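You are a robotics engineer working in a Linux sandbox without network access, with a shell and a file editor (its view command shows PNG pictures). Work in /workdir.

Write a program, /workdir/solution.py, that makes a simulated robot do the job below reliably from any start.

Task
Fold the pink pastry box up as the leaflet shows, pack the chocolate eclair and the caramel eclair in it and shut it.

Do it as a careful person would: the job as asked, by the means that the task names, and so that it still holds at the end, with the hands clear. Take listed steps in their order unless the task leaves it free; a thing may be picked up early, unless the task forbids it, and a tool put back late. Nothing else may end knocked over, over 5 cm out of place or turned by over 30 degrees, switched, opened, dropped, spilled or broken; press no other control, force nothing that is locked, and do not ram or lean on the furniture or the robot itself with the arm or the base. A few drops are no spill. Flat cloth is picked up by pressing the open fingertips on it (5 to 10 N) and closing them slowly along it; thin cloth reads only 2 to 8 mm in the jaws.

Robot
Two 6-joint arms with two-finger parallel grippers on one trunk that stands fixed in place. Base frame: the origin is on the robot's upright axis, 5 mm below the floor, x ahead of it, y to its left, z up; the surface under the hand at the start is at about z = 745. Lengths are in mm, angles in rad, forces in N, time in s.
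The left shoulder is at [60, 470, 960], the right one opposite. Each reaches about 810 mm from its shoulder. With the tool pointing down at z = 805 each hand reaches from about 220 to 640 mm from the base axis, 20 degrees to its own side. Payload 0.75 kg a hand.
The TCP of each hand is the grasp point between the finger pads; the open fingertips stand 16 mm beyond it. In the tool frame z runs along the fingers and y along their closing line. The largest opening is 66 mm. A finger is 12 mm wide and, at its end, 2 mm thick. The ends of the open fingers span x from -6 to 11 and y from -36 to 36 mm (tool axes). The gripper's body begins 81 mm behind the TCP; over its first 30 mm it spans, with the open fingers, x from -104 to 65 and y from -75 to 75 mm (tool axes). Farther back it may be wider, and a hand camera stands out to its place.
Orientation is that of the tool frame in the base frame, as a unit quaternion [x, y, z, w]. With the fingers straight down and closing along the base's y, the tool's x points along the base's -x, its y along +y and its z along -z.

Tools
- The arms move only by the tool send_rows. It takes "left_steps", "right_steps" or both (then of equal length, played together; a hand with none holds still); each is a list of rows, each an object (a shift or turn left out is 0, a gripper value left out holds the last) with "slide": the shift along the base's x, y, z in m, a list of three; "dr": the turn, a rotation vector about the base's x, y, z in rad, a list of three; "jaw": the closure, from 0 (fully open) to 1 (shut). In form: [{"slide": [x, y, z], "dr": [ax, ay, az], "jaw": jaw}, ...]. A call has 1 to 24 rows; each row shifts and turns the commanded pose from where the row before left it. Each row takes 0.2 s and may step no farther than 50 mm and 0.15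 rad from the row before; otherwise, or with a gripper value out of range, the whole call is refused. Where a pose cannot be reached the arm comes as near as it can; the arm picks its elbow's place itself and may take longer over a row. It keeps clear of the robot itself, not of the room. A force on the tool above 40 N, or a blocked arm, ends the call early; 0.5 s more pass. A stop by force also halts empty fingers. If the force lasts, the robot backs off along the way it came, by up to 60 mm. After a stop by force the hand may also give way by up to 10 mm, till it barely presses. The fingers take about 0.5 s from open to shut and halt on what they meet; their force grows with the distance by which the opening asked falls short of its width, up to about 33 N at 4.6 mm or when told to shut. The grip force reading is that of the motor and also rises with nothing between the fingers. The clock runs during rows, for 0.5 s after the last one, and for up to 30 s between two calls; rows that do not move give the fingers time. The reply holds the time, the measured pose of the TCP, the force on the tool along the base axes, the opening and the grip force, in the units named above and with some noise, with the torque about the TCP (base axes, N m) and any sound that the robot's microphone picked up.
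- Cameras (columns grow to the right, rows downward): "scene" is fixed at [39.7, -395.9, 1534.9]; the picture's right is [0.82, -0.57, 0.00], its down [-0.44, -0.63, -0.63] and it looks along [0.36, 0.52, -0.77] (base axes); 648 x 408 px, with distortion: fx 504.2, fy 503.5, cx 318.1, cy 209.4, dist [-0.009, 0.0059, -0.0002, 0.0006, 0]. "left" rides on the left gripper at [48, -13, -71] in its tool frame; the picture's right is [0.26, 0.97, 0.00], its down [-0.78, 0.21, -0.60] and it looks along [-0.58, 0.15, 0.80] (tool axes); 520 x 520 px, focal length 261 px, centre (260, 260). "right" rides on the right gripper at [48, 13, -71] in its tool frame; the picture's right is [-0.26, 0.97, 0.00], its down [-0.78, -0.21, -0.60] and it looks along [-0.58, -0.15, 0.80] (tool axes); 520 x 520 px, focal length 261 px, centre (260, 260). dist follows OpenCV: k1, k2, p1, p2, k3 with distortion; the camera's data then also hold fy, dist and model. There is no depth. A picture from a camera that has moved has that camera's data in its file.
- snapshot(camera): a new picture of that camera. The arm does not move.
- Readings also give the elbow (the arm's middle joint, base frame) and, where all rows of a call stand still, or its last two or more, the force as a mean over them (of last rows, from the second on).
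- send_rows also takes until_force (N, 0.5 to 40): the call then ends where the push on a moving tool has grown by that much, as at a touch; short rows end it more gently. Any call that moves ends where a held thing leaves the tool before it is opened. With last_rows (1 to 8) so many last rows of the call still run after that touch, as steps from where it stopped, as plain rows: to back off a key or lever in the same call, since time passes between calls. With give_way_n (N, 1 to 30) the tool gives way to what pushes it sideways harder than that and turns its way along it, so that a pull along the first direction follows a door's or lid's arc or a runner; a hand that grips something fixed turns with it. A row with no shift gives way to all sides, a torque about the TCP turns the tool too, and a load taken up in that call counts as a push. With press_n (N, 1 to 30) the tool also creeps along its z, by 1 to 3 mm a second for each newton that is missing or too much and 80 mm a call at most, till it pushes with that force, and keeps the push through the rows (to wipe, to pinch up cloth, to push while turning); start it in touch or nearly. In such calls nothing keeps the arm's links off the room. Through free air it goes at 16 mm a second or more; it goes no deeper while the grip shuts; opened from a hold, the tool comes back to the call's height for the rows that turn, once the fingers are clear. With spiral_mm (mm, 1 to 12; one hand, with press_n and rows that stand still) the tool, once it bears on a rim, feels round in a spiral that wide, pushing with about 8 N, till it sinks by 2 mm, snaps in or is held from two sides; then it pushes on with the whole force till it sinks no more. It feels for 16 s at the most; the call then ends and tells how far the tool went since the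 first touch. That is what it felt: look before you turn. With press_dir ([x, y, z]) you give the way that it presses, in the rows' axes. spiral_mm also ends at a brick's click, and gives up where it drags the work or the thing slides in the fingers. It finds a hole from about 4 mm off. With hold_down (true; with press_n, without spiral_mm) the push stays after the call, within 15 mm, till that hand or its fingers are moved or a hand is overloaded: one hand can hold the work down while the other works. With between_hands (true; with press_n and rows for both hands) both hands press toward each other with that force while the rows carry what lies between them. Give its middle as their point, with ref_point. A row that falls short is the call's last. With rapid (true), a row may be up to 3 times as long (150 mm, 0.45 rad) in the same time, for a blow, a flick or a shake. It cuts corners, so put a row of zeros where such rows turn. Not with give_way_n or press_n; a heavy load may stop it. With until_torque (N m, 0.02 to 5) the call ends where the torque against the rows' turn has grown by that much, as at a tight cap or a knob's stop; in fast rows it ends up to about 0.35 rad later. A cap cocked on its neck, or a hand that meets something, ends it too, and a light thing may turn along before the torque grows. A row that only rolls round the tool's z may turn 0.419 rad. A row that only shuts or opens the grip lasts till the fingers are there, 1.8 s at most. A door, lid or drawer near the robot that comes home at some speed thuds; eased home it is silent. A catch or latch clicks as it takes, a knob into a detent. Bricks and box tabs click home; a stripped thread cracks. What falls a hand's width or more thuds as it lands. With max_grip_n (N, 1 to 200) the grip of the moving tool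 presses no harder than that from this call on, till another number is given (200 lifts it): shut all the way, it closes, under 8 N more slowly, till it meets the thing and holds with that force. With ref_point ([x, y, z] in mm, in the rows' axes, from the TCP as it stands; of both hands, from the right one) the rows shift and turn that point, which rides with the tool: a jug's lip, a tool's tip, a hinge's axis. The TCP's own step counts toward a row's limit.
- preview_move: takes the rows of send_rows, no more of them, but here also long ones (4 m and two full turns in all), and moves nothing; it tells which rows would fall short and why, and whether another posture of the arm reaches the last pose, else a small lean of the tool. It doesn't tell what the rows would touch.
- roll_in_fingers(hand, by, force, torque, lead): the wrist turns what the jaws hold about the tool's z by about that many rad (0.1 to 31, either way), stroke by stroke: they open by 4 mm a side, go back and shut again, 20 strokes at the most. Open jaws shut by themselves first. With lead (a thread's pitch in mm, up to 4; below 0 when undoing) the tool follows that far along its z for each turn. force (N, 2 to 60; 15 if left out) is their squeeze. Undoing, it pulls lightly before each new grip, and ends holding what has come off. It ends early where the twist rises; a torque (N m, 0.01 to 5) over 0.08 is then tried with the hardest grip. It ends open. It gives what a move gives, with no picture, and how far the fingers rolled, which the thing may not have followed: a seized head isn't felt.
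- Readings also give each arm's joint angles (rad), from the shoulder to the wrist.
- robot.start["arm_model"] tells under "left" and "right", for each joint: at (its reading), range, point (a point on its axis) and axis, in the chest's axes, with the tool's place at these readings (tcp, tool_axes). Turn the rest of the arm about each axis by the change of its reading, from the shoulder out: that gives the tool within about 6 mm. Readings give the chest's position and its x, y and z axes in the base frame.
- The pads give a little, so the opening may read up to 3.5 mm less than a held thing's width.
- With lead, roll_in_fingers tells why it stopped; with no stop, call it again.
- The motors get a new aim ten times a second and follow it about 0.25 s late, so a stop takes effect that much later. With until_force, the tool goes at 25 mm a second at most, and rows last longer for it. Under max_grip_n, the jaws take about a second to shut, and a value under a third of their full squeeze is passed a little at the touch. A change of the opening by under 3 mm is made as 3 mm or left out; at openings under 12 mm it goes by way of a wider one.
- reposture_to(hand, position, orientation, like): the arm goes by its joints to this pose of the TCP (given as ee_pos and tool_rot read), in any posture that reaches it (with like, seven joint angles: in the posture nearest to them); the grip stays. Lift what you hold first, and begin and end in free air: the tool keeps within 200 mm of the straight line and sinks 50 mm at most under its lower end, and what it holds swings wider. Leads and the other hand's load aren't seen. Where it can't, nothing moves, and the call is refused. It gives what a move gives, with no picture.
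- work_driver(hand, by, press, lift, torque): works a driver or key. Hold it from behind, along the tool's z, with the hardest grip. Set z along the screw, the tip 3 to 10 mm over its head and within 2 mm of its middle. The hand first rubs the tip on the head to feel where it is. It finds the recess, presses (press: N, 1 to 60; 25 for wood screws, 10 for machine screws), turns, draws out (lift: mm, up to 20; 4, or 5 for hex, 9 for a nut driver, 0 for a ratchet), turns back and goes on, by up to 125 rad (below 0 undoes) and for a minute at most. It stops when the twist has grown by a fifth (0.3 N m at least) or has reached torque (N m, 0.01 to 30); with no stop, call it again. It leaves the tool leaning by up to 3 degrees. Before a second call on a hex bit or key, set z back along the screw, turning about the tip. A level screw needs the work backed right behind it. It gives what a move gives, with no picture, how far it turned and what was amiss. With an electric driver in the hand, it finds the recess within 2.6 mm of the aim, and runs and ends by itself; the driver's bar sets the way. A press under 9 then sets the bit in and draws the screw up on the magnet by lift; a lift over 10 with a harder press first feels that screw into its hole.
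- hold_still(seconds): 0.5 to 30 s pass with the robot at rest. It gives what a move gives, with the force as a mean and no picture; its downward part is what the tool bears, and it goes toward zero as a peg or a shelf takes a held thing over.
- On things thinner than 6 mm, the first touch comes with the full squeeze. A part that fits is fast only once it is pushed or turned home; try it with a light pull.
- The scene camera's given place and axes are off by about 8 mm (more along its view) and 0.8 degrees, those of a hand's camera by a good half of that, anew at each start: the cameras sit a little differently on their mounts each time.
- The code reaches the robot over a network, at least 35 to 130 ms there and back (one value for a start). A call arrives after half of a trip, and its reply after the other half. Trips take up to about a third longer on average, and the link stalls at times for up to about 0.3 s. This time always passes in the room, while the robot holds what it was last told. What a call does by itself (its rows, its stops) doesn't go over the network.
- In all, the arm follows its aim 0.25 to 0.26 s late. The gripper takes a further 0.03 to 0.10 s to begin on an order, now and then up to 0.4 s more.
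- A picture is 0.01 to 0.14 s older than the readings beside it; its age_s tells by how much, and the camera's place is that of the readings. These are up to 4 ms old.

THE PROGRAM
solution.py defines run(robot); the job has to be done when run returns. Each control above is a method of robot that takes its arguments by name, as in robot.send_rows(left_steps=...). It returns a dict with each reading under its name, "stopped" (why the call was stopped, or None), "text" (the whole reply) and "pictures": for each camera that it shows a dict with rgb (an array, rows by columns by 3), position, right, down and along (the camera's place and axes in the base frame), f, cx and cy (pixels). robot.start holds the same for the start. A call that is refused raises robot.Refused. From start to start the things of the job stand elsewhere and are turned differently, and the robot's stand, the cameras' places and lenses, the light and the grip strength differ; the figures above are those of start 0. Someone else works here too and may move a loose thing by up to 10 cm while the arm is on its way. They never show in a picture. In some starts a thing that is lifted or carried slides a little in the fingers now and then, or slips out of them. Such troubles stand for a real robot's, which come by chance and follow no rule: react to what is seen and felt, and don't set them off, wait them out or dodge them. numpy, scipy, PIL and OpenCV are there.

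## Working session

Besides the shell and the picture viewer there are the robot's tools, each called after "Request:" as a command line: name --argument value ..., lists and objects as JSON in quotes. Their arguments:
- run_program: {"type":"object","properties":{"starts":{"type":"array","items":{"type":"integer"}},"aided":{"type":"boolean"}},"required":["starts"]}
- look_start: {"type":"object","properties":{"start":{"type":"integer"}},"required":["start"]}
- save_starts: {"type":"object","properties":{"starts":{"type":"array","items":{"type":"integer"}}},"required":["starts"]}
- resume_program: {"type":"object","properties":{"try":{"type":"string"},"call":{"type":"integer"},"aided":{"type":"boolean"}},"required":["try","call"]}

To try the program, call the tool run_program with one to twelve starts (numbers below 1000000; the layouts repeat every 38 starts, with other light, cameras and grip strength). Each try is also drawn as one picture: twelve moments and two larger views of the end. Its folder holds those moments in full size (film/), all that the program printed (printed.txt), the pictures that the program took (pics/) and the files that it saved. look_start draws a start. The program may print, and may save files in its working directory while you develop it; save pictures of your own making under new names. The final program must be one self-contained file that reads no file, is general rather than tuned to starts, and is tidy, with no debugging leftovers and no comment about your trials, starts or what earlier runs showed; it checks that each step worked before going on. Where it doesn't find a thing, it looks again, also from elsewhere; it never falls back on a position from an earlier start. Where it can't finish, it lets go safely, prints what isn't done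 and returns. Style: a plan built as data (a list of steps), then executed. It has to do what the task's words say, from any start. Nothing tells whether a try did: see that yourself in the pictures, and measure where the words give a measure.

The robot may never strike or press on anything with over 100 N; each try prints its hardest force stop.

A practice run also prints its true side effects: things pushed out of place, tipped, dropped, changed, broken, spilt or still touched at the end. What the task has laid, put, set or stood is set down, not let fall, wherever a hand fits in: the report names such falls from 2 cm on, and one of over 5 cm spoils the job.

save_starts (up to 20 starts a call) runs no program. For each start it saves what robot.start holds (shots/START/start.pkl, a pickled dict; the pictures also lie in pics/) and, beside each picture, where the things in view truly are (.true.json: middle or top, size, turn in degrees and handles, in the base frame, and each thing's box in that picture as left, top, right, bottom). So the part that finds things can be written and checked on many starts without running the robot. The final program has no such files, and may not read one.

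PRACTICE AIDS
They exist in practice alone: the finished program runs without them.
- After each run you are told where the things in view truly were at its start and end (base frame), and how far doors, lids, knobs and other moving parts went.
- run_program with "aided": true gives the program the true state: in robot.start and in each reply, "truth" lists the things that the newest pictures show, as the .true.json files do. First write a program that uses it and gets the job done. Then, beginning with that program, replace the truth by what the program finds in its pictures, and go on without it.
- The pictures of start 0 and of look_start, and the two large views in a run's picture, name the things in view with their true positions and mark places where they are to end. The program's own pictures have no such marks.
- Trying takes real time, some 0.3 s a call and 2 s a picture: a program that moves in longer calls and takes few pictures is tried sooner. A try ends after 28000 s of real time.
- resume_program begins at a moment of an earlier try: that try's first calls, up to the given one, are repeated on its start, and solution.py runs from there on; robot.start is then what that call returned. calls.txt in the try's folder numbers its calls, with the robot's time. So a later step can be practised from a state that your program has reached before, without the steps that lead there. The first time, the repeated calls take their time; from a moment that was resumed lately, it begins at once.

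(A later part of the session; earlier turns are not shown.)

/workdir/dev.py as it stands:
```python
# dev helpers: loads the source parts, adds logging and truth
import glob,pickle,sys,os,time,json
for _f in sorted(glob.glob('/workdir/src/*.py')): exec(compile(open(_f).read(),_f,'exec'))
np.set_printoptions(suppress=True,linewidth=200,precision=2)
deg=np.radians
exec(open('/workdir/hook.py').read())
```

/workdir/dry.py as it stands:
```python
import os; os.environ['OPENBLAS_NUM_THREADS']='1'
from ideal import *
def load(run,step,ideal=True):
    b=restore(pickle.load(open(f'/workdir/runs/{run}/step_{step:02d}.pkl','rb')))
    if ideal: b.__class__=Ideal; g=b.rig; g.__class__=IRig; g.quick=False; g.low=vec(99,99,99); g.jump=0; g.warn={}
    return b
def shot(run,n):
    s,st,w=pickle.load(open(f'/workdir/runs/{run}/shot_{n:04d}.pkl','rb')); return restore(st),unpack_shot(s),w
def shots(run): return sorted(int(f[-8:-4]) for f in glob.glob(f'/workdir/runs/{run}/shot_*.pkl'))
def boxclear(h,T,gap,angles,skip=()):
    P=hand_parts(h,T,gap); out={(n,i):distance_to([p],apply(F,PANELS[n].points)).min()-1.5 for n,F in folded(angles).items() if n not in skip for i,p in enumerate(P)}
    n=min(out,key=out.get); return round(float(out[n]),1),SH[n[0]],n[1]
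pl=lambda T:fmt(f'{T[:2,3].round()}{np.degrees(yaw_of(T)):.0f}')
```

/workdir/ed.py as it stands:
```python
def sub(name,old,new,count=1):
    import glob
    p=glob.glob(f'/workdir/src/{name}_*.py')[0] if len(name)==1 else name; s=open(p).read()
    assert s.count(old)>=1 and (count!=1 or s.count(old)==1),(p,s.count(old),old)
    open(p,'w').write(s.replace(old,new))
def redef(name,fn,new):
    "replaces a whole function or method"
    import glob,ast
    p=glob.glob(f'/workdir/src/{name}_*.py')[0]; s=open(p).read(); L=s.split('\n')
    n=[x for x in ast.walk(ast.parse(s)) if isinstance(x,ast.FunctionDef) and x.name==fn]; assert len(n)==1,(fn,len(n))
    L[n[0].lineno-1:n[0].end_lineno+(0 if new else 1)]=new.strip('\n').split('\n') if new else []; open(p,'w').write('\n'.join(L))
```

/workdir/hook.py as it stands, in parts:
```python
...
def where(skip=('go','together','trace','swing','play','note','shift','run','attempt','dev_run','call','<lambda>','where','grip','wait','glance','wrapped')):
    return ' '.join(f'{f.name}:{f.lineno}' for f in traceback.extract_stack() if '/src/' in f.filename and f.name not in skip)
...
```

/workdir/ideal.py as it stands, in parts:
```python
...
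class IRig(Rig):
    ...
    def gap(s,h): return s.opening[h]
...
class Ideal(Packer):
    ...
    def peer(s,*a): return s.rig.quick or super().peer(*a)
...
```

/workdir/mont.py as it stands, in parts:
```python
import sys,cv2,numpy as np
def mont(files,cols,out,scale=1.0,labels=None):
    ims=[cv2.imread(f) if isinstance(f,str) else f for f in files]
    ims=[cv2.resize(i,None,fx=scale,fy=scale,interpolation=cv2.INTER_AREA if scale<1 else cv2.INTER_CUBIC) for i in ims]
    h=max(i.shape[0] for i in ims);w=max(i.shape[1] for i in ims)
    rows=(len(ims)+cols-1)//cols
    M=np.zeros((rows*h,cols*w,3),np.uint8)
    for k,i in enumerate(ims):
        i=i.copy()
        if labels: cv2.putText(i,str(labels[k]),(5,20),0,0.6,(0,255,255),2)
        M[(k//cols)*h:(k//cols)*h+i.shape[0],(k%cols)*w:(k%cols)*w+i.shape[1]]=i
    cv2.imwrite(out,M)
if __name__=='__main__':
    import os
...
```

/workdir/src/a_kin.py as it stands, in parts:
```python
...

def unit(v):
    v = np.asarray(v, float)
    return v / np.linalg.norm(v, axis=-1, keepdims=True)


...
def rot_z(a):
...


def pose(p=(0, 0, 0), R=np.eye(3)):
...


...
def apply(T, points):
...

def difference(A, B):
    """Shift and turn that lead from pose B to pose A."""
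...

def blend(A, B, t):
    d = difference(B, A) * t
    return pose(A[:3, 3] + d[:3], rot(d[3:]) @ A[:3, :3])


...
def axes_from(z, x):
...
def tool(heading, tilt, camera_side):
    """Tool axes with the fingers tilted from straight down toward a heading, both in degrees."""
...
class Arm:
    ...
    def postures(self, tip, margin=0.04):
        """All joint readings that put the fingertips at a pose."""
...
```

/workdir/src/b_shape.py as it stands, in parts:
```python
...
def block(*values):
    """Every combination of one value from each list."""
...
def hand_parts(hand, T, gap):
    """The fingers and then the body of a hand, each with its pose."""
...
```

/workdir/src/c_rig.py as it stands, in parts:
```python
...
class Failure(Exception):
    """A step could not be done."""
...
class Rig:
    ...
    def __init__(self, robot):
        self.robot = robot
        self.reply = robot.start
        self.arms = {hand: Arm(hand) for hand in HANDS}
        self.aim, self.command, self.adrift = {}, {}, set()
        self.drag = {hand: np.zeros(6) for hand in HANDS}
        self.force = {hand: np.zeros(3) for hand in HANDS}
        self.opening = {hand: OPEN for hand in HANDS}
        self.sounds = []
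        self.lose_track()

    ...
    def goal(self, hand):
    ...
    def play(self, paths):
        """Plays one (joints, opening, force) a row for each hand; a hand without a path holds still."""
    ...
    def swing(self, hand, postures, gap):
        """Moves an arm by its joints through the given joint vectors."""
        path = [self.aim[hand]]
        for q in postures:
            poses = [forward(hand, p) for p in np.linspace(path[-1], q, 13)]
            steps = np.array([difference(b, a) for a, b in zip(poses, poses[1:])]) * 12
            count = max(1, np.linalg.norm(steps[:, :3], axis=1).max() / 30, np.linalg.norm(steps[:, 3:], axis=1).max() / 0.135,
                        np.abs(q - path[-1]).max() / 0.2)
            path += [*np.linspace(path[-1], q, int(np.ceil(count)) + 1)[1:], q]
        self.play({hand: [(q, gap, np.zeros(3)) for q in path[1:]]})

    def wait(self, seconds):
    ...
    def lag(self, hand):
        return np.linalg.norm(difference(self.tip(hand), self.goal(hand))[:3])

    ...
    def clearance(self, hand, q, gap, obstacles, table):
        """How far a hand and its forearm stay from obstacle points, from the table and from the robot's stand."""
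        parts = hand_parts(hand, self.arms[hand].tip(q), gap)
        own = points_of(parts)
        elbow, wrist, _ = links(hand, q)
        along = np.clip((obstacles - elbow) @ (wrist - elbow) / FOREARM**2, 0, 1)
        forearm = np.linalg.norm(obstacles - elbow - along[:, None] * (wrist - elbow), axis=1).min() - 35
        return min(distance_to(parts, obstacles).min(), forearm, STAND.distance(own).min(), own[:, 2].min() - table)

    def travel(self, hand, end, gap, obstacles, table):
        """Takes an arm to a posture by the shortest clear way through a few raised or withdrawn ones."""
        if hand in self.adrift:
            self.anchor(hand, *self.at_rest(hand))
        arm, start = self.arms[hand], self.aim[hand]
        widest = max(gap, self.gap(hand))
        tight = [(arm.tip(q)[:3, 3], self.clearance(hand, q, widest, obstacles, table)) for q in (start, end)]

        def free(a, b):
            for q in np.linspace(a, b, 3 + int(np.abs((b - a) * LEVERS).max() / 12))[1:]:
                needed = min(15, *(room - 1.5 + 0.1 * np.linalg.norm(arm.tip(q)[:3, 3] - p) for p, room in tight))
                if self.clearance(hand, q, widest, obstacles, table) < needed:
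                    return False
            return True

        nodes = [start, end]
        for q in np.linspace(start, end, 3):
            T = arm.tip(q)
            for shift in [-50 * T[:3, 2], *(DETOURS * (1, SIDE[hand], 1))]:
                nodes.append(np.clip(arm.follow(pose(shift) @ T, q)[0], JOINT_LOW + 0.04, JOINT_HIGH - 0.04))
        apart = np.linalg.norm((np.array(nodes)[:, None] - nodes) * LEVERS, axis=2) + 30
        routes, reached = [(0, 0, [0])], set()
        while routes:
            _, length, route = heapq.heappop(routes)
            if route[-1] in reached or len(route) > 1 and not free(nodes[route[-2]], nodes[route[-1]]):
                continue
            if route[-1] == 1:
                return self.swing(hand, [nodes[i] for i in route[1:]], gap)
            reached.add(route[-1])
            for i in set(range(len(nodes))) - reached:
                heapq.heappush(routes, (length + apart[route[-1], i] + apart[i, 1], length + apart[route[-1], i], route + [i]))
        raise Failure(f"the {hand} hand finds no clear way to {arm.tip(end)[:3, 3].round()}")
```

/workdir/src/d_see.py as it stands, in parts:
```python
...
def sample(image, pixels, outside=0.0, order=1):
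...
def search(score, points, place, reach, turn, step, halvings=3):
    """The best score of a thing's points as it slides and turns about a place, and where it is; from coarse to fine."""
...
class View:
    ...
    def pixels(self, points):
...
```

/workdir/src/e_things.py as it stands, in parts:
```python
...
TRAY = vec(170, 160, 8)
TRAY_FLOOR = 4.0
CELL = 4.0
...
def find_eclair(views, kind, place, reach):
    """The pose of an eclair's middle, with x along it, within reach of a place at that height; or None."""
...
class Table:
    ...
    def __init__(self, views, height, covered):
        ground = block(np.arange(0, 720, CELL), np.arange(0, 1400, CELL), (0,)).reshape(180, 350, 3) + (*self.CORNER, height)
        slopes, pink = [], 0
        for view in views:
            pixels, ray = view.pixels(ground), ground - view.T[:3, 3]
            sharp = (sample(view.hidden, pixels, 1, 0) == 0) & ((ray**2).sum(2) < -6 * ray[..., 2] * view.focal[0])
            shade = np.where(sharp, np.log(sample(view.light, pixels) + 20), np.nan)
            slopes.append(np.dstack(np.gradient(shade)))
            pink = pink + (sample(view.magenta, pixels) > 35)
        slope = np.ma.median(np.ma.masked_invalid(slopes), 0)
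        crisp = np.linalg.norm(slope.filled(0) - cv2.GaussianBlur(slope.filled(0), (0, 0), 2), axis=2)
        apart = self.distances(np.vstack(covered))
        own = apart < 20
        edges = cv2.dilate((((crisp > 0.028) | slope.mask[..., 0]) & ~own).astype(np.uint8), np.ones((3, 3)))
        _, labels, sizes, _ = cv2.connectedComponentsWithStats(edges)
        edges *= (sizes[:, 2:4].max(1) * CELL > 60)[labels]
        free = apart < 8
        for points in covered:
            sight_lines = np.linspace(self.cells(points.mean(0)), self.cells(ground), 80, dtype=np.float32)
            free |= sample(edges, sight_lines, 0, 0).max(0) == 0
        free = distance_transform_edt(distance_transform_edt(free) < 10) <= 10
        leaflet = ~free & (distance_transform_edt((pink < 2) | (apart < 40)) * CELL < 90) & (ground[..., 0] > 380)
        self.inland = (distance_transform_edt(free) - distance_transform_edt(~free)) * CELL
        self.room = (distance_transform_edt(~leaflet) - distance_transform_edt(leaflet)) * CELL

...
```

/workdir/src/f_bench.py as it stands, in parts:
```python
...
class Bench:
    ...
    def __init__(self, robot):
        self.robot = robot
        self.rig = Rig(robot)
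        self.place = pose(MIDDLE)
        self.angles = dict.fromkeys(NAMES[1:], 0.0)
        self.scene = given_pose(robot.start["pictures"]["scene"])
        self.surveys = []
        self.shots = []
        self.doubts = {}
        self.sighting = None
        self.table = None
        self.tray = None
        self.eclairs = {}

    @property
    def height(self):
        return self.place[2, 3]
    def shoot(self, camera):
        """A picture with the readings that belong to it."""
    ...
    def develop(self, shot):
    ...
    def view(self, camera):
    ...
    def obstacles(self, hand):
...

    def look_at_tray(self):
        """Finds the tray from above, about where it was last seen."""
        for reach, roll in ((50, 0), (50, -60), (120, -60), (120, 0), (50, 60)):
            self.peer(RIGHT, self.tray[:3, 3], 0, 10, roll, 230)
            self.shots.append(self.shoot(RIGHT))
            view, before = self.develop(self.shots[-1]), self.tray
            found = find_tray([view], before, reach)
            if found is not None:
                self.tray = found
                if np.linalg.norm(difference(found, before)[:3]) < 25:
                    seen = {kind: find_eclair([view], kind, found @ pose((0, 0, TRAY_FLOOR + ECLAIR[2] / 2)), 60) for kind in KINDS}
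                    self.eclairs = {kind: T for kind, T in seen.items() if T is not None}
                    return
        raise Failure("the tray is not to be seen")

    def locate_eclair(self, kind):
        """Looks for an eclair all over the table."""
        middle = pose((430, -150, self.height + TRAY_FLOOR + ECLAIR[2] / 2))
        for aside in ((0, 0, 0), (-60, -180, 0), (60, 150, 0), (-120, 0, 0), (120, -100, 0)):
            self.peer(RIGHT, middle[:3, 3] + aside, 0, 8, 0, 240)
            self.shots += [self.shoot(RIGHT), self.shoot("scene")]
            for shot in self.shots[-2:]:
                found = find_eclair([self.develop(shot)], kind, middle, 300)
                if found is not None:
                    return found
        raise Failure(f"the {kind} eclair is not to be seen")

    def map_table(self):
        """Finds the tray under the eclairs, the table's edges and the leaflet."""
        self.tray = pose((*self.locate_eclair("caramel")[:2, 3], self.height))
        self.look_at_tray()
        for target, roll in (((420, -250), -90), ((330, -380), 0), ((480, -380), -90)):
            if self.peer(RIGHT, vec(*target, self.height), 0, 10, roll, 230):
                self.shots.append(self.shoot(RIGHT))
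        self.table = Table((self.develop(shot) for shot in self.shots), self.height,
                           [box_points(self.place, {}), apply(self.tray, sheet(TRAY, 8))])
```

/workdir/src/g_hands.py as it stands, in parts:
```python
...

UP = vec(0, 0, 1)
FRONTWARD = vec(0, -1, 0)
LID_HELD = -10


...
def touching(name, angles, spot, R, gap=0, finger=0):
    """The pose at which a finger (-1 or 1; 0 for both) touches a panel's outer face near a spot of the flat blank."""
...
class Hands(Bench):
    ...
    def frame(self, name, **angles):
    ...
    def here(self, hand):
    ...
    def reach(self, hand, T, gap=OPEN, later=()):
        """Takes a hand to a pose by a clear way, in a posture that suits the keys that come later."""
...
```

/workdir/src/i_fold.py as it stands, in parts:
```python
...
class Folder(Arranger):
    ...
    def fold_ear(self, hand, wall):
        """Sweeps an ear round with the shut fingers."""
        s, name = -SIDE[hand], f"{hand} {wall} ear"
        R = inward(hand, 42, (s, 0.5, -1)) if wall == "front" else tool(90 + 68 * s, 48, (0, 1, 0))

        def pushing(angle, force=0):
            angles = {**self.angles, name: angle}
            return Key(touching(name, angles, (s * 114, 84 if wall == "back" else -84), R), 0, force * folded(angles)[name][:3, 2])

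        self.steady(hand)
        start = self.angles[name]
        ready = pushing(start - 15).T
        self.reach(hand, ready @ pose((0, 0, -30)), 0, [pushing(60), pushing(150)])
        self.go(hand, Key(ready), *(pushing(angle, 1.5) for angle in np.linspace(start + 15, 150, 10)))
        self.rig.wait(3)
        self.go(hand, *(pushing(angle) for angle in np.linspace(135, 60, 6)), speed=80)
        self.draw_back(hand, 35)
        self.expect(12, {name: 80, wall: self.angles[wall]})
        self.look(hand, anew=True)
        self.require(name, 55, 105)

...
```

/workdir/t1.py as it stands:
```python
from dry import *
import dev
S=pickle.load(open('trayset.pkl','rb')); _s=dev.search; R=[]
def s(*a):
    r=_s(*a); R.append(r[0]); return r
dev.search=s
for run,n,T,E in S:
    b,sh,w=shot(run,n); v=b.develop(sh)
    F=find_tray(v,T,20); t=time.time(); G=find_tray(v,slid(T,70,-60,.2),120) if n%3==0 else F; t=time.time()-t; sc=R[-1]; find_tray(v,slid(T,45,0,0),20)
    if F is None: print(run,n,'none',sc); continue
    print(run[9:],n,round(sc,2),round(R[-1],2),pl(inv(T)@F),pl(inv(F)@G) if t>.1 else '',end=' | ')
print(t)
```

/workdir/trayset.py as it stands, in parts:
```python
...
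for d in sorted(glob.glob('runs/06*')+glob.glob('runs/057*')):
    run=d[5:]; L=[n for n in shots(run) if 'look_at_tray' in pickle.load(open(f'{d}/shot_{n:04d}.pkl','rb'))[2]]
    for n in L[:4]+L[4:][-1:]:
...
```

```bash
cd /workdir && python - <<'E'
from ed import *
redef('e','find_tray','''
def find_tray(view, place, reach):
    """The tray's pose within reach of a place on the table, from its rim, a band of lines between plain faces; or None."""
    along = np.linspace(-0.42, 0.42, 10)
    rim = np.vstack([block((-0.5, 0.5), along, (0.6,)), block(along, (-0.5, 0.5), (0.6,))])
    points = np.vstack([rim * TRAY + (np.abs(rim) == 0.5) * np.sign(rim) * offset for offset in np.arange(-11.5, 9, 2.5)])
    shade = np.where(view.hidden > 0, np.nan, np.log(view.light + 20))

    def score(points):
        profiles = sample(shade, view.pixels(points), np.nan).reshape(len(points), -1, len(rim))
        band = vec(-0.4, 0, 0.2, 0.25, 0.25, 0.2, 0, -0.4) @ np.tanh(np.abs(np.diff(profiles, axis=1)) / 0.06)
        return np.nansum(band, 1) / np.maximum(np.isfinite(band).sum(1), 0.7 * len(rim))

    best, found = search(score, points, place, reach, 0.1 + reach / 300, 5)
    return found if best > 0.3 else None
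''')
E
python t1.py
```

```text
36 45 0.55 0.3 [-1 2]1 [-1 -0]-0 | 36 47 0.53 0.25 [-1 3]-0  | 36 49 0.54 0.26 [-0 4]-2  | 36 51 0.57 0.31 [0 1]-1 [1 -0]1 | 36 60 0.56 0.3 [2 2]0 [-2 0]0 | 4 45 0.55 0.26 [1 1]-2 [0 0]0 | 4 47 0.59 0.31 [0 1]-2  | 4 56 0.6 0.29 [2 1]-1  | 7 45 0.56 0.33 [1 1]0 [0 0]-0 | 7 47 0.57 0.28 [-0 1]-1  | 7 49 0.56 0.29 [-1 1]-2  | 7 51 0.57 0.29 [-0 2]-0 [0 0]0 | 7 60 0.56 0.31 [-0 1]-2 [0 0]0 | 0 45 0.53 0.33 [2 -2]2 [2 -0]0 | 0 47 0.51 0.32 [-0 -1]3  | 0 49 0.51 0.3 [-0 -1]1  | 0 51 0.62 0.32 [2 -1]-1 [0 0]-0 | 0 67 0.6 0.33 [1 -2]-2  | 1 45 0.55 0.3 [1 -0]0 [0 0]0 | 1 47 0.61 0.3 [2 -1]1  | 1 56 0.56 0.32 [0 -1]0  | 1 63 0.55 0.37 [0 -1]1 [0 0]-0 | 15 45 0.4 0.22 [1 -3]-0 [0 0]-0 | 15 47 0.52 0.27 [-1 -1]-0  | 15 49 0.53 0.28 [-0 -4]0  | 15 51 0.43 0.28 [-2 -3]-0 [0 1]-0 | 15 67 0.41 0.27 [-2 -4]-0  | 19 45 0.56 0.28 [1 -1]1 [0 0]0 | 19 47 0.58 0.33 [1 -1]-0  | 19 49 0.58 0.32 [1 -1]-2  | 19 51 0.61 0.33 [1 -3]-1 [-0 0]-0 | 19 67 0.5 0.27 [1 -12]-12  | 2 45 0.51 0.29 [-1 -2]-0 [2 -1]-0 | 2 47 0.5 0.28 [-3 -4]-2  | 2 49 0.5 0.28 [-3 -3]-2  | 2 51 0.51 0.28 [-2 -3]-2 [0 0]-0 | 2 74 0.45 0.29 [-1 -1]0  | 20 48 0.49 0.3 [-2 -5]4 [0 0]0 | 20 50 0.53 0.34 [2 -3]3  | 20 59 0.46 0.29 [2 -5]3  | 20 66 0.6 0.31 [-1 0]-0 [1 -0]-0 | 28 45 0.57 0.29 [1 -2]1 [0 0]-0 | 28 47 0.52 0.25 [-3 -3]0  | 28 49 0.53 0.25 [1 -3]0  | 28 51 0.58 0.3 [0 -2]1 [0 0]-0 | 28 67 0.53 0.3 [-1 -2]-0  | 3 45 0.55 0.29 [0 1]-2 [-1 0]-0 | 3 47 0.53 0.27 [-0 1]0  | 3 49 0.53 0.27 [-0 2]-1  | 3 51 0.56 0.29 [1 2]1 [-2 -1]-1 | 3 88 0.58 0.29 [-1 0]0  | 30 45 0.59 0.27 [-1 -0]1 [0 0]-0 | 30 47 0.51 0.31 [-1 3]0  | 30 56 0.56 0.3 [-1 -0]0  | 30 63 0.58 0.33 [-2 -1]1 [0 0]-0 | 32 48 0.54 0.29 [2 1]-1 [0 0]-0 | 32 50 0.45 0.27 [1 -1]2  | 32 52 0.45 0.24 [1 -2]2  | 32 54 0.53 0.29 [2 0]-1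 [0 0]0 | 32 73 0.54 0.28 [-1 0]-2  | 33 45 0.54 0.33 [-0 3]-0 [0 0]0 | 33 47 0.57 0.34 [-0 2]0  | 33 49 0.57 0.36 [0 2]-2  | 33 51 0.6 0.32 [1 1]-0 [0 0]-0 | 33 67 0.58 0.31 [1 0]-2  | 37 45 0.59 0.3 [-2 2]-0 [0 0]-0 | 37 47 0.55 0.28 [-2 2]-1  | 37 56 0.56 0.29 [-3 2]-1  | 37 72 0.57 0.31 [-1 2]-0 [0 0]0 | 1.3589186668395996
```

```bash
cd /workdir && python - <<'E'
from ed import *
sub('e','''    return found if best > 0.3 else None
''','''    return found if best > np.interp(apart(found, place), (4, 12), (0.28, 0.38)) else None
''')
sub('a','''def blend(A, B, t):''','''def apart(A, B):
    return np.linalg.norm(A[:3, 3] - B[:3, 3])


def blend(A, B, t):''')
sub('e','apart = self.distances','away = self.distances'); sub('e','own = apart < 20','own = away < 20'); sub('e','free = apart < 8','free = away < 8'); sub('e','(apart < 40)','(away < 40)')
sub('c','''        apart = np.linalg.norm((np.array(nodes)''','''        spans = np.linalg.norm((np.array(nodes)''')
sub('c','length + apart[route[-1], i] + apart[i, 1], length + apart[route[-1], i]','length + spans[route[-1], i] + spans[i, 1], length + spans[route[-1], i]')
sub('c','return np.linalg.norm(difference(self.tip(hand), self.goal(hand))[:3])','return apart(self.tip(hand), self.goal(hand))')
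redef('f','look_at_tray','''
    def look_at_tray(self):
        """Finds the tray and the eclairs on it from above, about where it was last seen."""
        for roll in (0, -60, 60, 0):
            self.peer(RIGHT, self.tray[:3, 3], 0, 10, roll, 230)
            self.shots.append(self.shoot(RIGHT))
            view, before = self.develop(self.shots[-1]), self.tray
            seen = {kind: find_eclair([view], kind, pose(ON_TRAY) @ before, 130) for kind in KINDS if kind not in self.packed}
            self.eclairs = {kind: T for kind, T in seen.items() if T is not None}
            guesses = [(before, 20), (before, 120)]
            if len(self.eclairs) == 2:
                a, b = (T[:3, 3] - ON_TRAY for T in self.eclairs.values())
                guesses[0] = pose((a + b) / 2, axes_from(UP, a - b)), 20
            found = next((T for T in (find_tray(view, *guess) for guess in guesses) if T is not None), None)
            if found is not None:
                self.tray = found
                if apart(found, before) < 60:
                    return
        raise Failure("the tray is not to be seen")
''')
sub('f','''        self.tray = pose((*self.locate_eclair("caramel")[:2, 3], self.height))
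''','''        self.tray = self.locate_eclair("caramel") @ pose(-ON_TRAY, rot_z(np.pi / 2))
''')
sub('f','middle = pose((430, -150, self.height + TRAY_FLOOR + ECLAIR[2] / 2))','middle = pose(ON_TRAY + (430, -150, self.height))')
sub('f','''        self.eclairs = {}

    @property''','''        self.eclairs = {}
        self.packed = set()

    @property''')
sub('e','TRAY_FLOOR = 4.0','ON_TRAY = (4 + ECLAIR[2] / 2) * UP')
sub('g','''UP = vec(0, 0, 1)
''','')
sub('a','''def unit(v):''','''UP = vec(0, 0, 1)


def unit(v):''')
E
grep -n TRAY_FLOOR src/*; cat > t1.py <<'E'
from dry import *
for run,st,hand in (('060_start20',11,LEFT),('060_start3',11,LEFT),('060_start0',11,LEFT),('060_start20',8,RIGHT),('060_start1',8,RIGHT)):
    b=load(run,st); s=-SIDE[hand]; name=f'{hand} back ear'; print(run,{SH[k]:round(v) for k,v in b.angles.items() if abs(v)>1})
    for hd,tl in((68,48),(72,55),(78,55),(80,60)):
        R=tool(90+hd*s,tl,(0,1,0)); o=[]
        for a in (b.angles[name]-15,20,60,100,130,150):
            A={**b.angles,name:a}; T=touching(name,A,(s*114,84),R); o.append(boxclear(hand,T,0,A,(name,)))
        T=touching(name,{**b.angles,name:b.angles[name]-15},(s*114,84),R)
        print(' ',hd,tl,o,boxclear(hand,T@pose((0,0,-30)),0,b.angles),boxclear(hand,pose((s*35,0,0))@T,0,b.angles))
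E
python t1.py; grep -A8 '== 11' runs/060_start20/log.txt | cut -c1-220
```

```text
060_start20 {'F': 89, 'B': 69, 'lid': -24, 'lfe': 87, 'lbe': -13, 'lw': 2, 'rfe': 90, 'rbe': 78, 'rw': -3}
  68 48 [(4.6, 'lw', 1), (18.8, 'lo', 1), (22.9, 'B', 0), (21.1, 'B', 1), (17.9, 'B', 1), (13.1, 'B', 0)] (10.7, 'lbe', 0) (15.1, 'lbe', 1)
  72 55 [(13.3, 'lw', 1), (19.1, 'lo', 1), (23.4, 'li', 2), (20.9, 'li', 2), (18.0, 'li', 2), (13.0, 'B', 0)] (11.4, 'lbe', 0) (17.1, 'lbe', 1)
  78 55 [(14.4, 'lw', 1), (19.8, 'lo', 1), (23.8, 'B', 0), (20.1, 'li', 2), (18.9, 'B', 0), (12.0, 'B', 0)] (16.0, 'lbe', 0) (19.8, 'lbe', 0)
  80 60 [(20.1, 'lw', 1), (20.5, 'lo', 1), (20.8, 'li', 2), (14.0, 'li', 2), (14.0, 'li', 2), (11.2, 'B', 0)] (14.9, 'lbe', 0) (19.0, 'lbe', 0)
060_start3 {'F': 89, 'B': 70, 'lid': -23, 'lfe': 84, 'lbe': -11, 'lw': 2, 'rfe': 86, 'rbe': 78}
  68 48 [(6.3, 'lw', 1), (18.6, 'lo', 1), (22.5, 'B', 0), (20.7, 'lfe', 0), (17.0, 'lfe', 0), (13.4, 'B', 0)] (12.9, 'lbe', 0) (17.3, 'lbe', 1)
  72 55 [(14.8, 'lw', 1), (19.3, 'lo', 1), (23.3, 'B', 0), (20.5, 'lfe', 0), (16.6, 'lfe', 0), (13.0, 'B', 0)] (13.7, 'lbe', 0) (19.4, 'lbe', 0)
  78 55 [(16.5, 'lw', 1), (19.9, 'lo', 1), (23.5, 'B', 0), (19.8, 'li', 2), (19.0, 'B', 0), (12.0, 'B', 0)] (16.6, 'lbe', 0) (20.4, 'lbe', 0)
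  80 60 [(22.3, 'lw', 1), (20.7, 'lo', 1), (20.7, 'li', 2), (13.7, 'li', 2), (14.0, 'li', 2), (11.3, 'B', 0)] (15.0, 'lbe', 0) (19.2, 'lbe', 0)
060_start0 {'F': 89, 'B': 67, 'lid': -32, 'lfe': 81, 'lbe': -8, 'lw': 3, 'rfe': 91, 'rbe': 78}
  68 48 [(6.5, 'lw', 1), (19.7, 'lo', 1), (23.2, 'B', 0), (21.4, 'B', 1), (18.4, 'lfe', 0), (12.7, 'B', 0)] (13.1, 'lbe', 0) (17.5, 'lbe', 1)
  72 55 [(15.8, 'lw', 1), (18.6, 'lo', 1), (24.2, 'B', 0), (21.5, 'li', 2), (17.9, 'lfe', 0), (12.6, 'B', 0)] (14.2, 'lbe', 0) (19.5, 'li', 4)
  78 55 [(17.1, 'lw', 1), (19.1, 'lo', 1), (24.3, 'B', 0), (20.8, 'li', 2), (18.2, 'B', 1), (11.8, 'B', 0)] (16.2, 'lbe', 0) (21.4, 'lbe', 1)
  80 60 [(21.3, 'li', 4), (20.1, 'lo', 1), (20.8, 'li', 2), (14.7, 'li', 2), (13.9, 'li', 2), (11.2, 'B', 0)] (15.5, 'lbe', 0) (21.7, 'lbe', 0)
060_start20 {'F': 86, 'B': 82, 'lid': -22, 'lfe': 10, 'lbe': -12, 'lw': 2, 'rbe': -12, 'rw': 1}
  68 48 [(3.6, 'rw', 0), (19.9, 'ro', 0), (21.2, 'B', 1), (23.6, 'f', 0), (17.9, 'rw', 3), (10.6, 'rw', 3)] (12.0, 'rw', 0) (21.1, 'rbe', 0)
  72 55 [(10.8, 'rw', 0), (20.6, 'ro', 0), (22.0, 'ri', 2), (16.4, 'ri', 2), (15.4, 'ri', 2), (11.6, 'rw', 3)] (16.9, 'rbe', 0) (22.6, 'rbe', 0)
  78 55 [(14.0, 'rw', 0), (20.9, 'ro', 0), (22.9, 'B', 0), (16.6, 'ri', 2), (15.0, 'rw', 3), (8.2, 'rw', 3)] (17.9, 'rbe', 0) (21.7, 'rbe', 0)
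  80 60 [(18.8, 'rw', 0), (21.7, 'ro', 0), (19.3, 'ri', 2), (10.5, 'ri', 2), (11.6, 'ri', 2), (10.4, 'ri', 2)] (18.0, 'rbe', 0) (22.2, 'rbe', 0)
060_start1 {'F': 87, 'B': 78, 'lid': -18, 'lfe': 10, 'lbe': -2, 'lw': 2, 'rw': 2}
  68 48 [(14.4, 'rw', 0), (19.7, 'ro', 0), (21.6, 'B', 1), (23.8, 'B', 0), (18.8, 'rw', 3), (12.0, 'rw', 3)] (17.8, 'rbe', 0) (22.2, 'rbe', 1)
  72 55 [(18.3, 'ri', 2), (20.4, 'ro', 0), (22.2, 'ri', 2), (17.9, 'ri', 2), (17.5, 'ri', 2), (11.5, 'rw', 3)] (18.2, 'rbe', 0) (23.8, 'rbe', 1)
  78 55 [(21.9, 'ri', 2), (20.7, 'ro', 0), (23.2, 'B', 0), (18.3, 'ri', 2), (16.2, 'rw', 3), (9.3, 'rw', 3)] (19.0, 'rbe', 0) (22.8, 'rbe', 1)
  80 60 [(17.2, 'ri', 2), (21.6, 'ro', 0), (19.7, 'ri', 2), (11.1, 'ri', 2), (13.0, 'ri', 2), (11.1, 'B', 1)] (19.3, 'rbe', 0) (23.5, 'rbe', 1)
== 11 fold in the left back ear call 250 t455 at [404 44]-86
#251 t463 fold_ear:157 reach:57 travel:57 travel:212 | l[-112 132 108] e[-0.8 3.3 3.4] F[-2 -3 4] g0.0 B=71 lid=-26 lw=-1
#252 t465 fold_ear:157 reach:57 travel:57 travel:212 | l[-121 117 37] e[-9.6 13.4 3.7] F[-4 2 4] g0.0 r[23 -57 33] e[-1.8 -4 1.1] F[7 -6 15] g2.3 box[398 51 -81 2] d[-7 -5] F=91 rfe=77 B=93 lid=-98 lw=-25
#253 t468 fold_ear:158 | l[-139 86 35] e[-85.8 42.2 -4.7] F[0 6 -4] g0.0 r[18 -69 33] e[-7.1 -16.4 1.2] F[-0 -3 1] g2.5 box[384 59 -76 6] d[-16 -19] lid=-110
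#253 fold_ear:158 stopped : stopped in row 14 (left hand): the arm was blocked; the commanded pose is now the measured one
#253 fold_ear:158 stops so far : 1
#253 fold_ear:158 stopped in row 14 (left hand) : the arm was blocked; the commanded pose is now the measured one
FAIL Failure('stopped in row 14 (left hand): the arm was blocked; the commanded pose is now the measured one') ['fold_ear:158', 'go:68', 'together:60', 'trace:133', 'play:91', 'rows_done:103']
#254 t469 recover:45 withdraw:163 | l[-141 85 34] e[-1.8 -0.8 -0.9] F[1 8 -6] g0.0 r[16 -70 33] e[-1.3 -1 -0.2] F[3 -5 9] g2.2 box[382 60 -76 6] d[-17 -21]
```

```bash
cd /workdir && cat > t1.py <<'E'
from dry import *
b=load('060_start20',11); hand=LEFT; s=-1; name='left back ear'; R=tool(22,48,(0,1,0))
T=touching(name,{**b.angles,name:b.angles[name]-15},(s*114,84),R); print(T[:3,3],(T@pose((0,0,-30)))[:3,3], b.here(LEFT)[:3,3])
print(apply(b.frame('left wing'),np.c_[PANELS['left wing'].outline,np.zeros(7)]))
ob=b.obstacles(LEFT)
_sw=IRig.swing
def sw(g,h,ps,gap):
    a=g.aim[h]
    for q in ps:
        print([( (inv(b.place)@g.arms[h].tip(p))[:3,3].round().tolist(),round(g.clearance(h,p,0,ob,b.height))) for p in np.linspace(a,q,8)]); a=q
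IRig.swing=sw
b.reach(hand,T@pose((0,0,-30)),0)
print(b.rig.gap(LEFT))
E
python t1.py
```

```text
[-90.32 112.3   12.96] [-110.99  103.95   33.03] [ -8.88 -41.85 176.74]
[[ -71.94   73.91   53.4 ]
 [ -83.64   76.01   55.97]
 [ -94.13   80.69   61.05]
 [-106.53   90.15   70.96]
 [-117.82  103.12   84.3 ]
 [-117.72  125.91  106.91]
 [ -71.94  138.29  117.29]]
[([-9.0, -42.0, 177.0], 44), ([-25.0, -5.0, 168.0], 56), ([-43.0, 28.0, 161.0], 76), ([-62.0, 58.0, 155.0], 59), ([-81.0, 83.0, 149.0], 45), ([-101.0, 104.0, 145.0], 34), ([-119.0, 121.0, 141.0], 27), ([-137.0, 134.0, 136.0], 27)]
[([-137.0, 134.0, 136.0], 27), ([-133.0, 143.0, 135.0], 32), ([-128.0, 147.0, 132.0], 28), ([-122.0, 147.0, 127.0], 22), ([-116.0, 143.0, 120.0], 13), ([-112.0, 134.0, 110.0], 0), ([-110.0, 121.0, 97.0], -1), ([-111.0, 104.0, 83.0], -2)]
[([-111.0, 104.0, 83.0], -2), ([-111.0, 104.0, 76.0], -3), ([-110.0, 104.0, 69.0], -2), ([-110.0, 104.0, 62.0], 1), ([-110.0, 104.0, 55.0], 4), ([-110.0, 104.0, 48.0], 7), ([-111.0, 104.0, 40.0], 10), ([-111.0, 104.0, 33.0], 12)]
66.0
```

```bash
cd /workdir && python - <<'E'
from ed import *
sub('c','''        widest = max(gap, self.gap(hand))
        tight = [(arm.tip(q)[:3, 3], self.clearance(hand, q, widest, obstacles, table)) for q in (start, end)]

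        def free(a, b):
            for q in np.linspace(a, b, 3 + int(np.abs((b - a) * LEVERS).max() / 12))[1:]:
                needed = min(15, *(room - 1.5 + 0.1 * np.linalg.norm(arm.tip(q)[:3, 3] - p) for p, room in tight))
                if self.clearance(hand, q, widest, obstacles, table) < needed:
''','''        narrow = min(gap, self.opening[hand])
        tight = [(arm.tip(q), self.clearance(hand, q, narrow, obstacles, table)) for q in (start, end)]

        def free(a, b):
            for q in np.linspace(a, b, 3 + int(np.abs((b - a) * LEVERS).max() / 10))[1:]:
                away = [(room, apart(arm.tip(q), T)) for T, room in tight]
                needed = min(15, *(max(room - 1.5 + 0.1 * d, min(6, room - 3 + 0.4 * d)) for room, d in away))
                if self.clearance(hand, q, narrow, obstacles, table) < needed:
''')
sub('c','''        """Moves an arm by its joints through the given joint vectors."""
        path = [self.aim[hand]]
''','''        """Moves an arm by its joints through the given joint vectors. The jaws narrow before that, or widen after it."""
        narrow = min(gap, self.opening[hand])
        path = [self.aim[hand]] * (1 + round((self.opening[hand] - narrow) / 30))
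''')
sub('c','''        self.play({hand: [(q, gap, np.zeros(3)) for q in path[1:]]})
''','''        rows = [(q, narrow) for q in path[1:-1]] + [(path[-1], gap)] * (1 + int((gap - narrow) / 40))
        self.play({hand: [(*row, np.zeros(3)) for row in rows]})
''')
sub('c','''        parts = hand_parts(hand, self.arms[hand].tip(q), gap)
        own''','''        T = self.arms[hand].tip(q)
        parts = hand_parts(hand, T, gap) + [(solid, T) for solid in self.loads[hand]]
        own''')
sub('c','''"""How far a hand and its forearm stay''','''"""How far a hand, its load and its forearm stay''')
sub('c','''        self.sounds = []
''','''        self.loads = {hand: [] for hand in HANDS}
        self.sounds = []
''')
E
cat > t1.py <<'E'
from dry import *
for run,st,hand in (('060_start20',11,LEFT),('060_start0',11,LEFT),('060_start20',8,RIGHT)):
    b=load(run,st); s=-SIDE[hand]; name=f'{hand} back ear'
    for hd,tl in((74,48),(78,48),(76,51)):
        R=tool(90+hd*s,tl,(0,1,0)); o=[]
        for a in (b.angles[name]-12,20,60,100,130,150):
            A={**b.angles,name:a}; T=touching(name,A,(s*114,84),R); o.append(boxclear(hand,T,0,A,(name,))); o.append(len(b.rig.arms[hand].postures(b.place@T)))
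        T=touching(name,{**b.angles,name:b.angles[name]-12},(s*114,84),R)
        print(' ',hd,tl,T[:3,3].round(),o,boxclear(hand,T@pose((0,0,-30)),0,b.angles),boxclear(hand,T@pose((0,0,-70)),0,b.angles))
E
python t1.py; grep -A9 '== 11' runs/060_start0/log.txt | cut -c1-200;  grep -A7 '== 8' runs/060_start0/log.txt | cut -c1-200
```

```text
  74 48 [-94. 110.  14.] [(8.0, 'lw', 1), 2, (19.2, 'lo', 1), 2, (23.2, 'B', 0), 2, (22.0, 'B', 1), 2, (18.2, 'B', 1), 2, (13.4, 'B', 0), 2] (14.7, 'lbe', 0) (29.1, 'lbe', 1)
  78 48 [-96. 107.  15.] [(9.2, 'lw', 1), 2, (19.6, 'lo', 1), 2, (23.0, 'B', 0), 2, (22.6, 'B', 1), 2, (18.4, 'B', 1), 2, (13.3, 'B', 0), 2] (15.2, 'lbe', 0) (29.8, 'lbe', 1)
  76 51 [-94. 110.  14.] [(12.1, 'lw', 1), 2, (19.5, 'lo', 1), 2, (23.7, 'B', 0), 2, (22.0, 'B', 1), 2, (18.9, 'B', 1), 2, (13.1, 'B', 0), 2] (14.9, 'lbe', 0) (29.2, 'lbe', 1)
  74 48 [-100.  106.   14.] [(10.4, 'lw', 1), 2, (18.7, 'lo', 1), 2, (23.2, 'B', 0), 2, (21.1, 'B', 1), 2, (18.7, 'B', 1), 2, (13.1, 'B', 0), 2] (15.0, 'lbe', 0) (29.4, 'lbe', 0)
  78 48 [-101.  103.   15.] [(11.2, 'lw', 1), 2, (19.1, 'lo', 1), 2, (23.1, 'B', 0), 2, (21.8, 'B', 1), 2, (18.8, 'B', 1), 2, (13.2, 'B', 0), 2] (15.5, 'lbe', 0) (32.6, 'lw', 0)
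  76 51 [-100.  105.   14.] [(14.2, 'lw', 1), 2, (18.9, 'lo', 1), 2, (23.8, 'B', 0), 2, (22.1, 'B', 1), 2, (18.5, 'B', 1), 2, (12.9, 'B', 0), 2] (15.3, 'lbe', 0) (30.1, 'lbe', 0)
  74 48 [99. 97. 28.] [(9.4, 'rw', 0), 2, (20.4, 'ro', 0), 2, (22.3, 'B', 1), 2, (22.8, 'rw', 3), 2, (12.6, 'rw', 3), 2, (5.4, 'rw', 3), 2] (16.3, 'rbe', 0) (31.0, 'rw', 1)
  78 48 [100.  95.  28.] [(10.8, 'rw', 0), 2, (20.6, 'ro', 0), 2, (22.9, 'B', 0), 2, (20.7, 'rw', 3), 2, (10.1, 'rw', 3), 2, (2.9, 'rw', 3), 2] (16.7, 'rbe', 0) (31.7, 'rw', 1)
  76 51 [99. 96. 28.] [(12.8, 'rw', 0), 2, (21.7, 'ro', 0), 2, (22.6, 'B', 0), 2, (22.9, 'ri', 2), 2, (13.0, 'rw', 3), 2, (6.8, 'rw', 3), 2] (16.4, 'rbe', 0) (33.2, 'rw', 1)
== 11 fold in the left back ear call 252 t438 at [400 130]-90
#253 t445 fold_ear:157 reach:57 travel:57 travel:212 | l[-116 137 112] e[-1 0 -0.5] F[-1 -7 2] g0.0
#254 t448 fold_ear:157 reach:57 travel:57 travel:212 | l[-117 102 30] e[-1.2 -1.3 -0.8] F[-1 -6 3] g0.0 lw=-2
#255 t451 fold_ear:158 | l[-54 45 38] e[-1 0.2 -1.7] F[-3 -6 3] g0.0 B=62 lbe=146
#256 t455 fold_ear:159 | r[22 -52 33] e[-3.3 0.4 1.3] F[0 0 12] g1.8
#257 t456 fold_ear:160 | l[-101 42 43] e[2.3 1.2 1.7] F[1 -1 2] g0.0 lbe=83
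#258 t458 fold_ear:161 draw_back:74 | l[-126 32 64] e[1.4 1.4 -1.1] F[3 5 -5] g0.0
#259 t463 fold_ear:163 look:173 peer:69 travel:57 travel:212 | l[-18 6 162] e[-0.4 0.7 -0.6] F[-0 -1 -5] g66.0
#260 t464 fold_ear:163 look:173 peer:69 travel:57 travel:212 | l[6 -46 174] e[-1 -0.4 -0.9] F[-1 -0 -5] g66.0
look#263 fold_ear:163 look:173 0s sh0.82 n247 moved[0 0]-0 err[-1 1]0 rfe=91/86
== 8 fold in the right back ear call 208 t354 at [399 129]-92
#209 t362 fold_ear:157 reach:57 travel:57 travel:212 | r[105 120 119] e[-2.9 2.3 9.6] F[1 -1 5] g0.0 rw=-4 B=85 lid=-26
#210 t364 fold_ear:157 reach:57 travel:57 travel:212 | l[-64 -55 32] e[-0.1 0.2 -2.1] F[1 3 5] g2.0 r[116 97 50] e[-1.9 3 4.5] F[-1 0 2] g0.0 box[395 126 -93 0] d[3 -4] rw=-0 lid=-31
#211 t367 fold_ear:158 | r[54 36 38] e[0.3 -0.1 0.4] F[5 -5 5] g0.0 box[398 128 -91 0] d[1 -1] rbe=136 B=66
#212 t370 fold_ear:159 |
#213 t372 fold_ear:160 | r[101 29 36] e[-1.9 -2.4 -2] F[-5 3 -5] g0.0 rbe=77
#214 t373 fold_ear:161 draw_back:74 | r[125 19 59] e[-1.8 -2.9 -2.1] F[-5 4 -4] g0.0
#215 t379 fold_ear:163 look:173 peer:69 travel:57 travel:212 | r[46 -2 180] e[-0.3 -1.5 -0.2] F[9 -5 -2] g65.8
```

```bash
cd /workdir && python - <<'E'
from ed import *
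sub('i','tool(90 + 68 * s, 48, (0, 1, 0))','tool(90 + 73 * s, 51, (0, 1, 0))')
sub('i','''        ready = pushing(start - 15).T
        self.reach(hand, ready @ pose((0, 0, -30)), 0,''','''        ready = pushing(start - 12).T
        self.reach(hand, ready @ pose((0, 0, -60)), 0,''')
E
cat > t1.py <<'E'
from dry import *
from mont import mont
ims=[];L=[]
for run in('060_start0','060_start30','060_start19','059_start36'):
    for n in shots(run):
        b,sh,w=shot(run,n)
        if w.startswith('pack:64') or w.startswith('pack:6'):
            im=sh[1]['rgb'][...,::-1].copy(); v=b.develop(sh)
            for y in (26,-12):
                P=v.pixels(apply(b.place,vec((-50,y-17,15),(50,y-17,15),(50,y+17,15),(-50,y+17,15)))); cv2.polylines(im,[P.astype(np.int32)],True,(0,255,0))
            ims.append(im); L.append(f'{run[9:]} {n}')
mont(ims,4,'v/a.png',.75,L)
E
python t1.py; sed -n '/== 15/,/== 17/p' runs/060_start0/log.txt | cut -c1-180 | head -48
```

```text
== 15 pack the chocolate eclair call 374 t623 at [406 129]-91
#375 t628 pack:40 stand_by:94 travel:57 travel:212 | r[339 -83 243] e[-1.1 -1.4 -2.9] F[-3 4 1] g66.0
#376 t628 pack:42 carry:155 | l[-16 -53 35] e[-0.1 2.4 3.2] F[1 2 -2] g2.0
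#377 t632 pack:42 carry:157 | l[-17 -51 35] e[-1.2 4.9 3.2] F[-10 -3 15] g2.0 box[359 1 -90 0] d[-1 -1]
#378 t634 pack:43 let_go:141 | l[-16 -54 35] e[0.2 1.5 2.9] F[2 1 -4] g24.2 box[356 0 -90 0] d[-0 -4]
#379 t635 pack:43 let_go:142 | l[-16 -54 79] e[0 1.4 1.6] F[5 4 -4] g24.2
#380 t640 pack:44 look:172 stand_by:94 travel:57 travel:212 | l[-292 -39 244] e[-2 0.9 -1.2] F[4 6 1] g66.0
#381 t643 pack:44 look:173 peer:69 travel:57 travel:212 | r[1 -32 177] e[-2.5 0.1 -4] F[6 -3 -1] g66.0
look#384 pack:44 look:173 0s sh0.83 n320 moved[-2 -1]0 err[-2 3]0 lt=99/90 ri=93/89
#385 t649 pack:45 hover:22 travel:57 travel:212 | r[190 130 75] e[-1.9 -1.2 -3.4] F[-2 2 2] g66.0
#387 t651 pack:47 | r[188 127 10] e[-2.7 -1.5 -2.6] F[-1 3 3] g57.0 box[338 15 -98 8] d[-13 -21] rw=-2 lid=-31
#388 t654 pack:48 | r[188 127 9] e[-2.5 -1.8 -3.7] F[0 1 2] g29.8 box[337 17 -99 10] d[-15 -22]
#389 t656 pack:49 |
#390 t657 pack:51 carry_eclair:32 | r[187 128 43] e[-3.5 -0.7 -4.6] F[0 -1 -3] g29.5 box[334 18 -100 0] d[-16 -25] lid=-26
#391 t660 pack:56 carry_eclair:32 | r[-1 -0 79] e[-1.2 -2.2 -3.9] F[-9 5 -3] g29.5 box[332 21 -99 0] d[-19 -27]
#392 t662 pack:57 carry_eclair:32 | r[-2 18 34] e[-1.8 -1.5 -2.2] F[7 -4 1] g29.5 box[340 15 -94 3] d[-13 -19]
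#393 t664 pack:58 carry_eclair:32 | r[-4 24 16] e[-3.6 -1.8 -0.8] F[8 -5 4] g29.5 box[349 12 -90 0] d[-10 -10] lid=-24
#394 t665 pack:59 | r[-5 26 16] e[-5.1 -0 -1.2] F[1 -0 2] g35.5 box[355 13 -90 0] d[-11 -4]
#395 t666 pack:60 |
#396 t669 pack:61 | r[-2 -16 93] e[-1.8 -0.8 -2] F[9 -5 -0] g35.5
#397 t670 pack:62 | r[-2 -16 93] e[-2 -0.7 -2] F[6 -4 0] g65.5
== 16 pack the caramel eclair call 399 t670 at [359 2]-90
#400 t675 pack:44 look:173 peer:69 travel:57 travel:212 | r[2 -34 177] e[-2.3 -1.3 -3.2] F[-8 5 0] g65.5
look#403 pack:44 look:173 0s sh0.81 n321 moved[-12 -2]0 err[-2 2]0 lt=99/90 ri=93/89
#404 t680 pack:45 hover:22 travel:57 travel:212 | r[235 60 74] e[-1.9 -2.3 -3.6] F[-1 -0 3] g65.5
#406 t682 pack:47 | r[231 58 10] e[-2.1 -1.9 -3.1] F[-1 2 2] g56.8
#407 t684 pack:48 | r[231 56 8] e[-1.9 -3.8 -5.5] F[2 -3 4] g31.5
#408 t686 pack:49 | r[231 56 8] e[-2.1 -4.4 -5.4] F[2 -4 1] g30.0
#409 t687 pack:51 carry_eclair:32 | r[231 56 45] e[-1.9 -3.9 -2.7] F[-0 -0 -4] g30.0
#410 t690 pack:56 carry_eclair:32 | r[-1 -14 83] e[-0.7 -1.7 -3.3] F[9 -5 -1] g30.0
#411 t692 pack:57 carry_eclair:32 | r[-1 -14 32] e[-0.6 -1.9 -3.6] F[-2 1 2] g30.0
#412 t693 pack:58 carry_eclair:32 | r[-1 -14 12] e[-0.9 -1.8 -4] F[0 -0 1] g30.0
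#413 t694 pack:59 | r[0 -14 10] e[0.4 -1.9 -6.3] F[7 -5 2] g36.0 box[351 13 -90 0] d[2 -6]
#414 t695 pack:60 |
#415 t697 pack:61 | r[-2 -15 93] e[-2 0.2 -1.6] F[-2 2 -4] g36.0
#416 t698 pack:62 | r[-2 -15 95] e[-1.8 -0.3 -0.2] F[-1 1 -3] g66.0
FAIL Failure('the caramel eclair does not lie in the box') ['pack:64']
#418 t699 recover:45 withdraw:163 |
#419 t701 recover:45 withdraw:164 | l[-289 -39 313] e[-1.6 1.1 -1.2] F[0 0 -4] g66.0
#420 t702 recover:45 withdraw:163 |
#421 t704 recover:45 withdraw:164 | r[-2 -15 163] e[-1.7 -0.5 -2.2] F[4 -2 -3] g66.0
#422 t705 recover:45 withdraw:167 |
#423 t706 recover:45 withdraw:168 stand_by:94 travel:57 travel:212 | l[-278 -35 246] e[-2.6 -0 0.9] F[0 -0 4] g66.0
#424 t707 recover:45 withdraw:167 |
#425 t710 recover:45 withdraw:168 stand_by:94 travel:57 travel:212 | r[222 -40 241] e[-2.8 -2.1 -4.9] F[-4 4 2] g66.0
look#428 recover:45 look:167 0s sh0.87 n444 moved[-1 -3]0 err[-2 3]1 lt=105/90
recovery [None, None]
#429 t715 pack:41 hold_front:98 reach:57 travel:57 travel:212 | l[-17 -53 78] e[-1.5 1.5 0.6] F[-3 -1 4] g24.0
```

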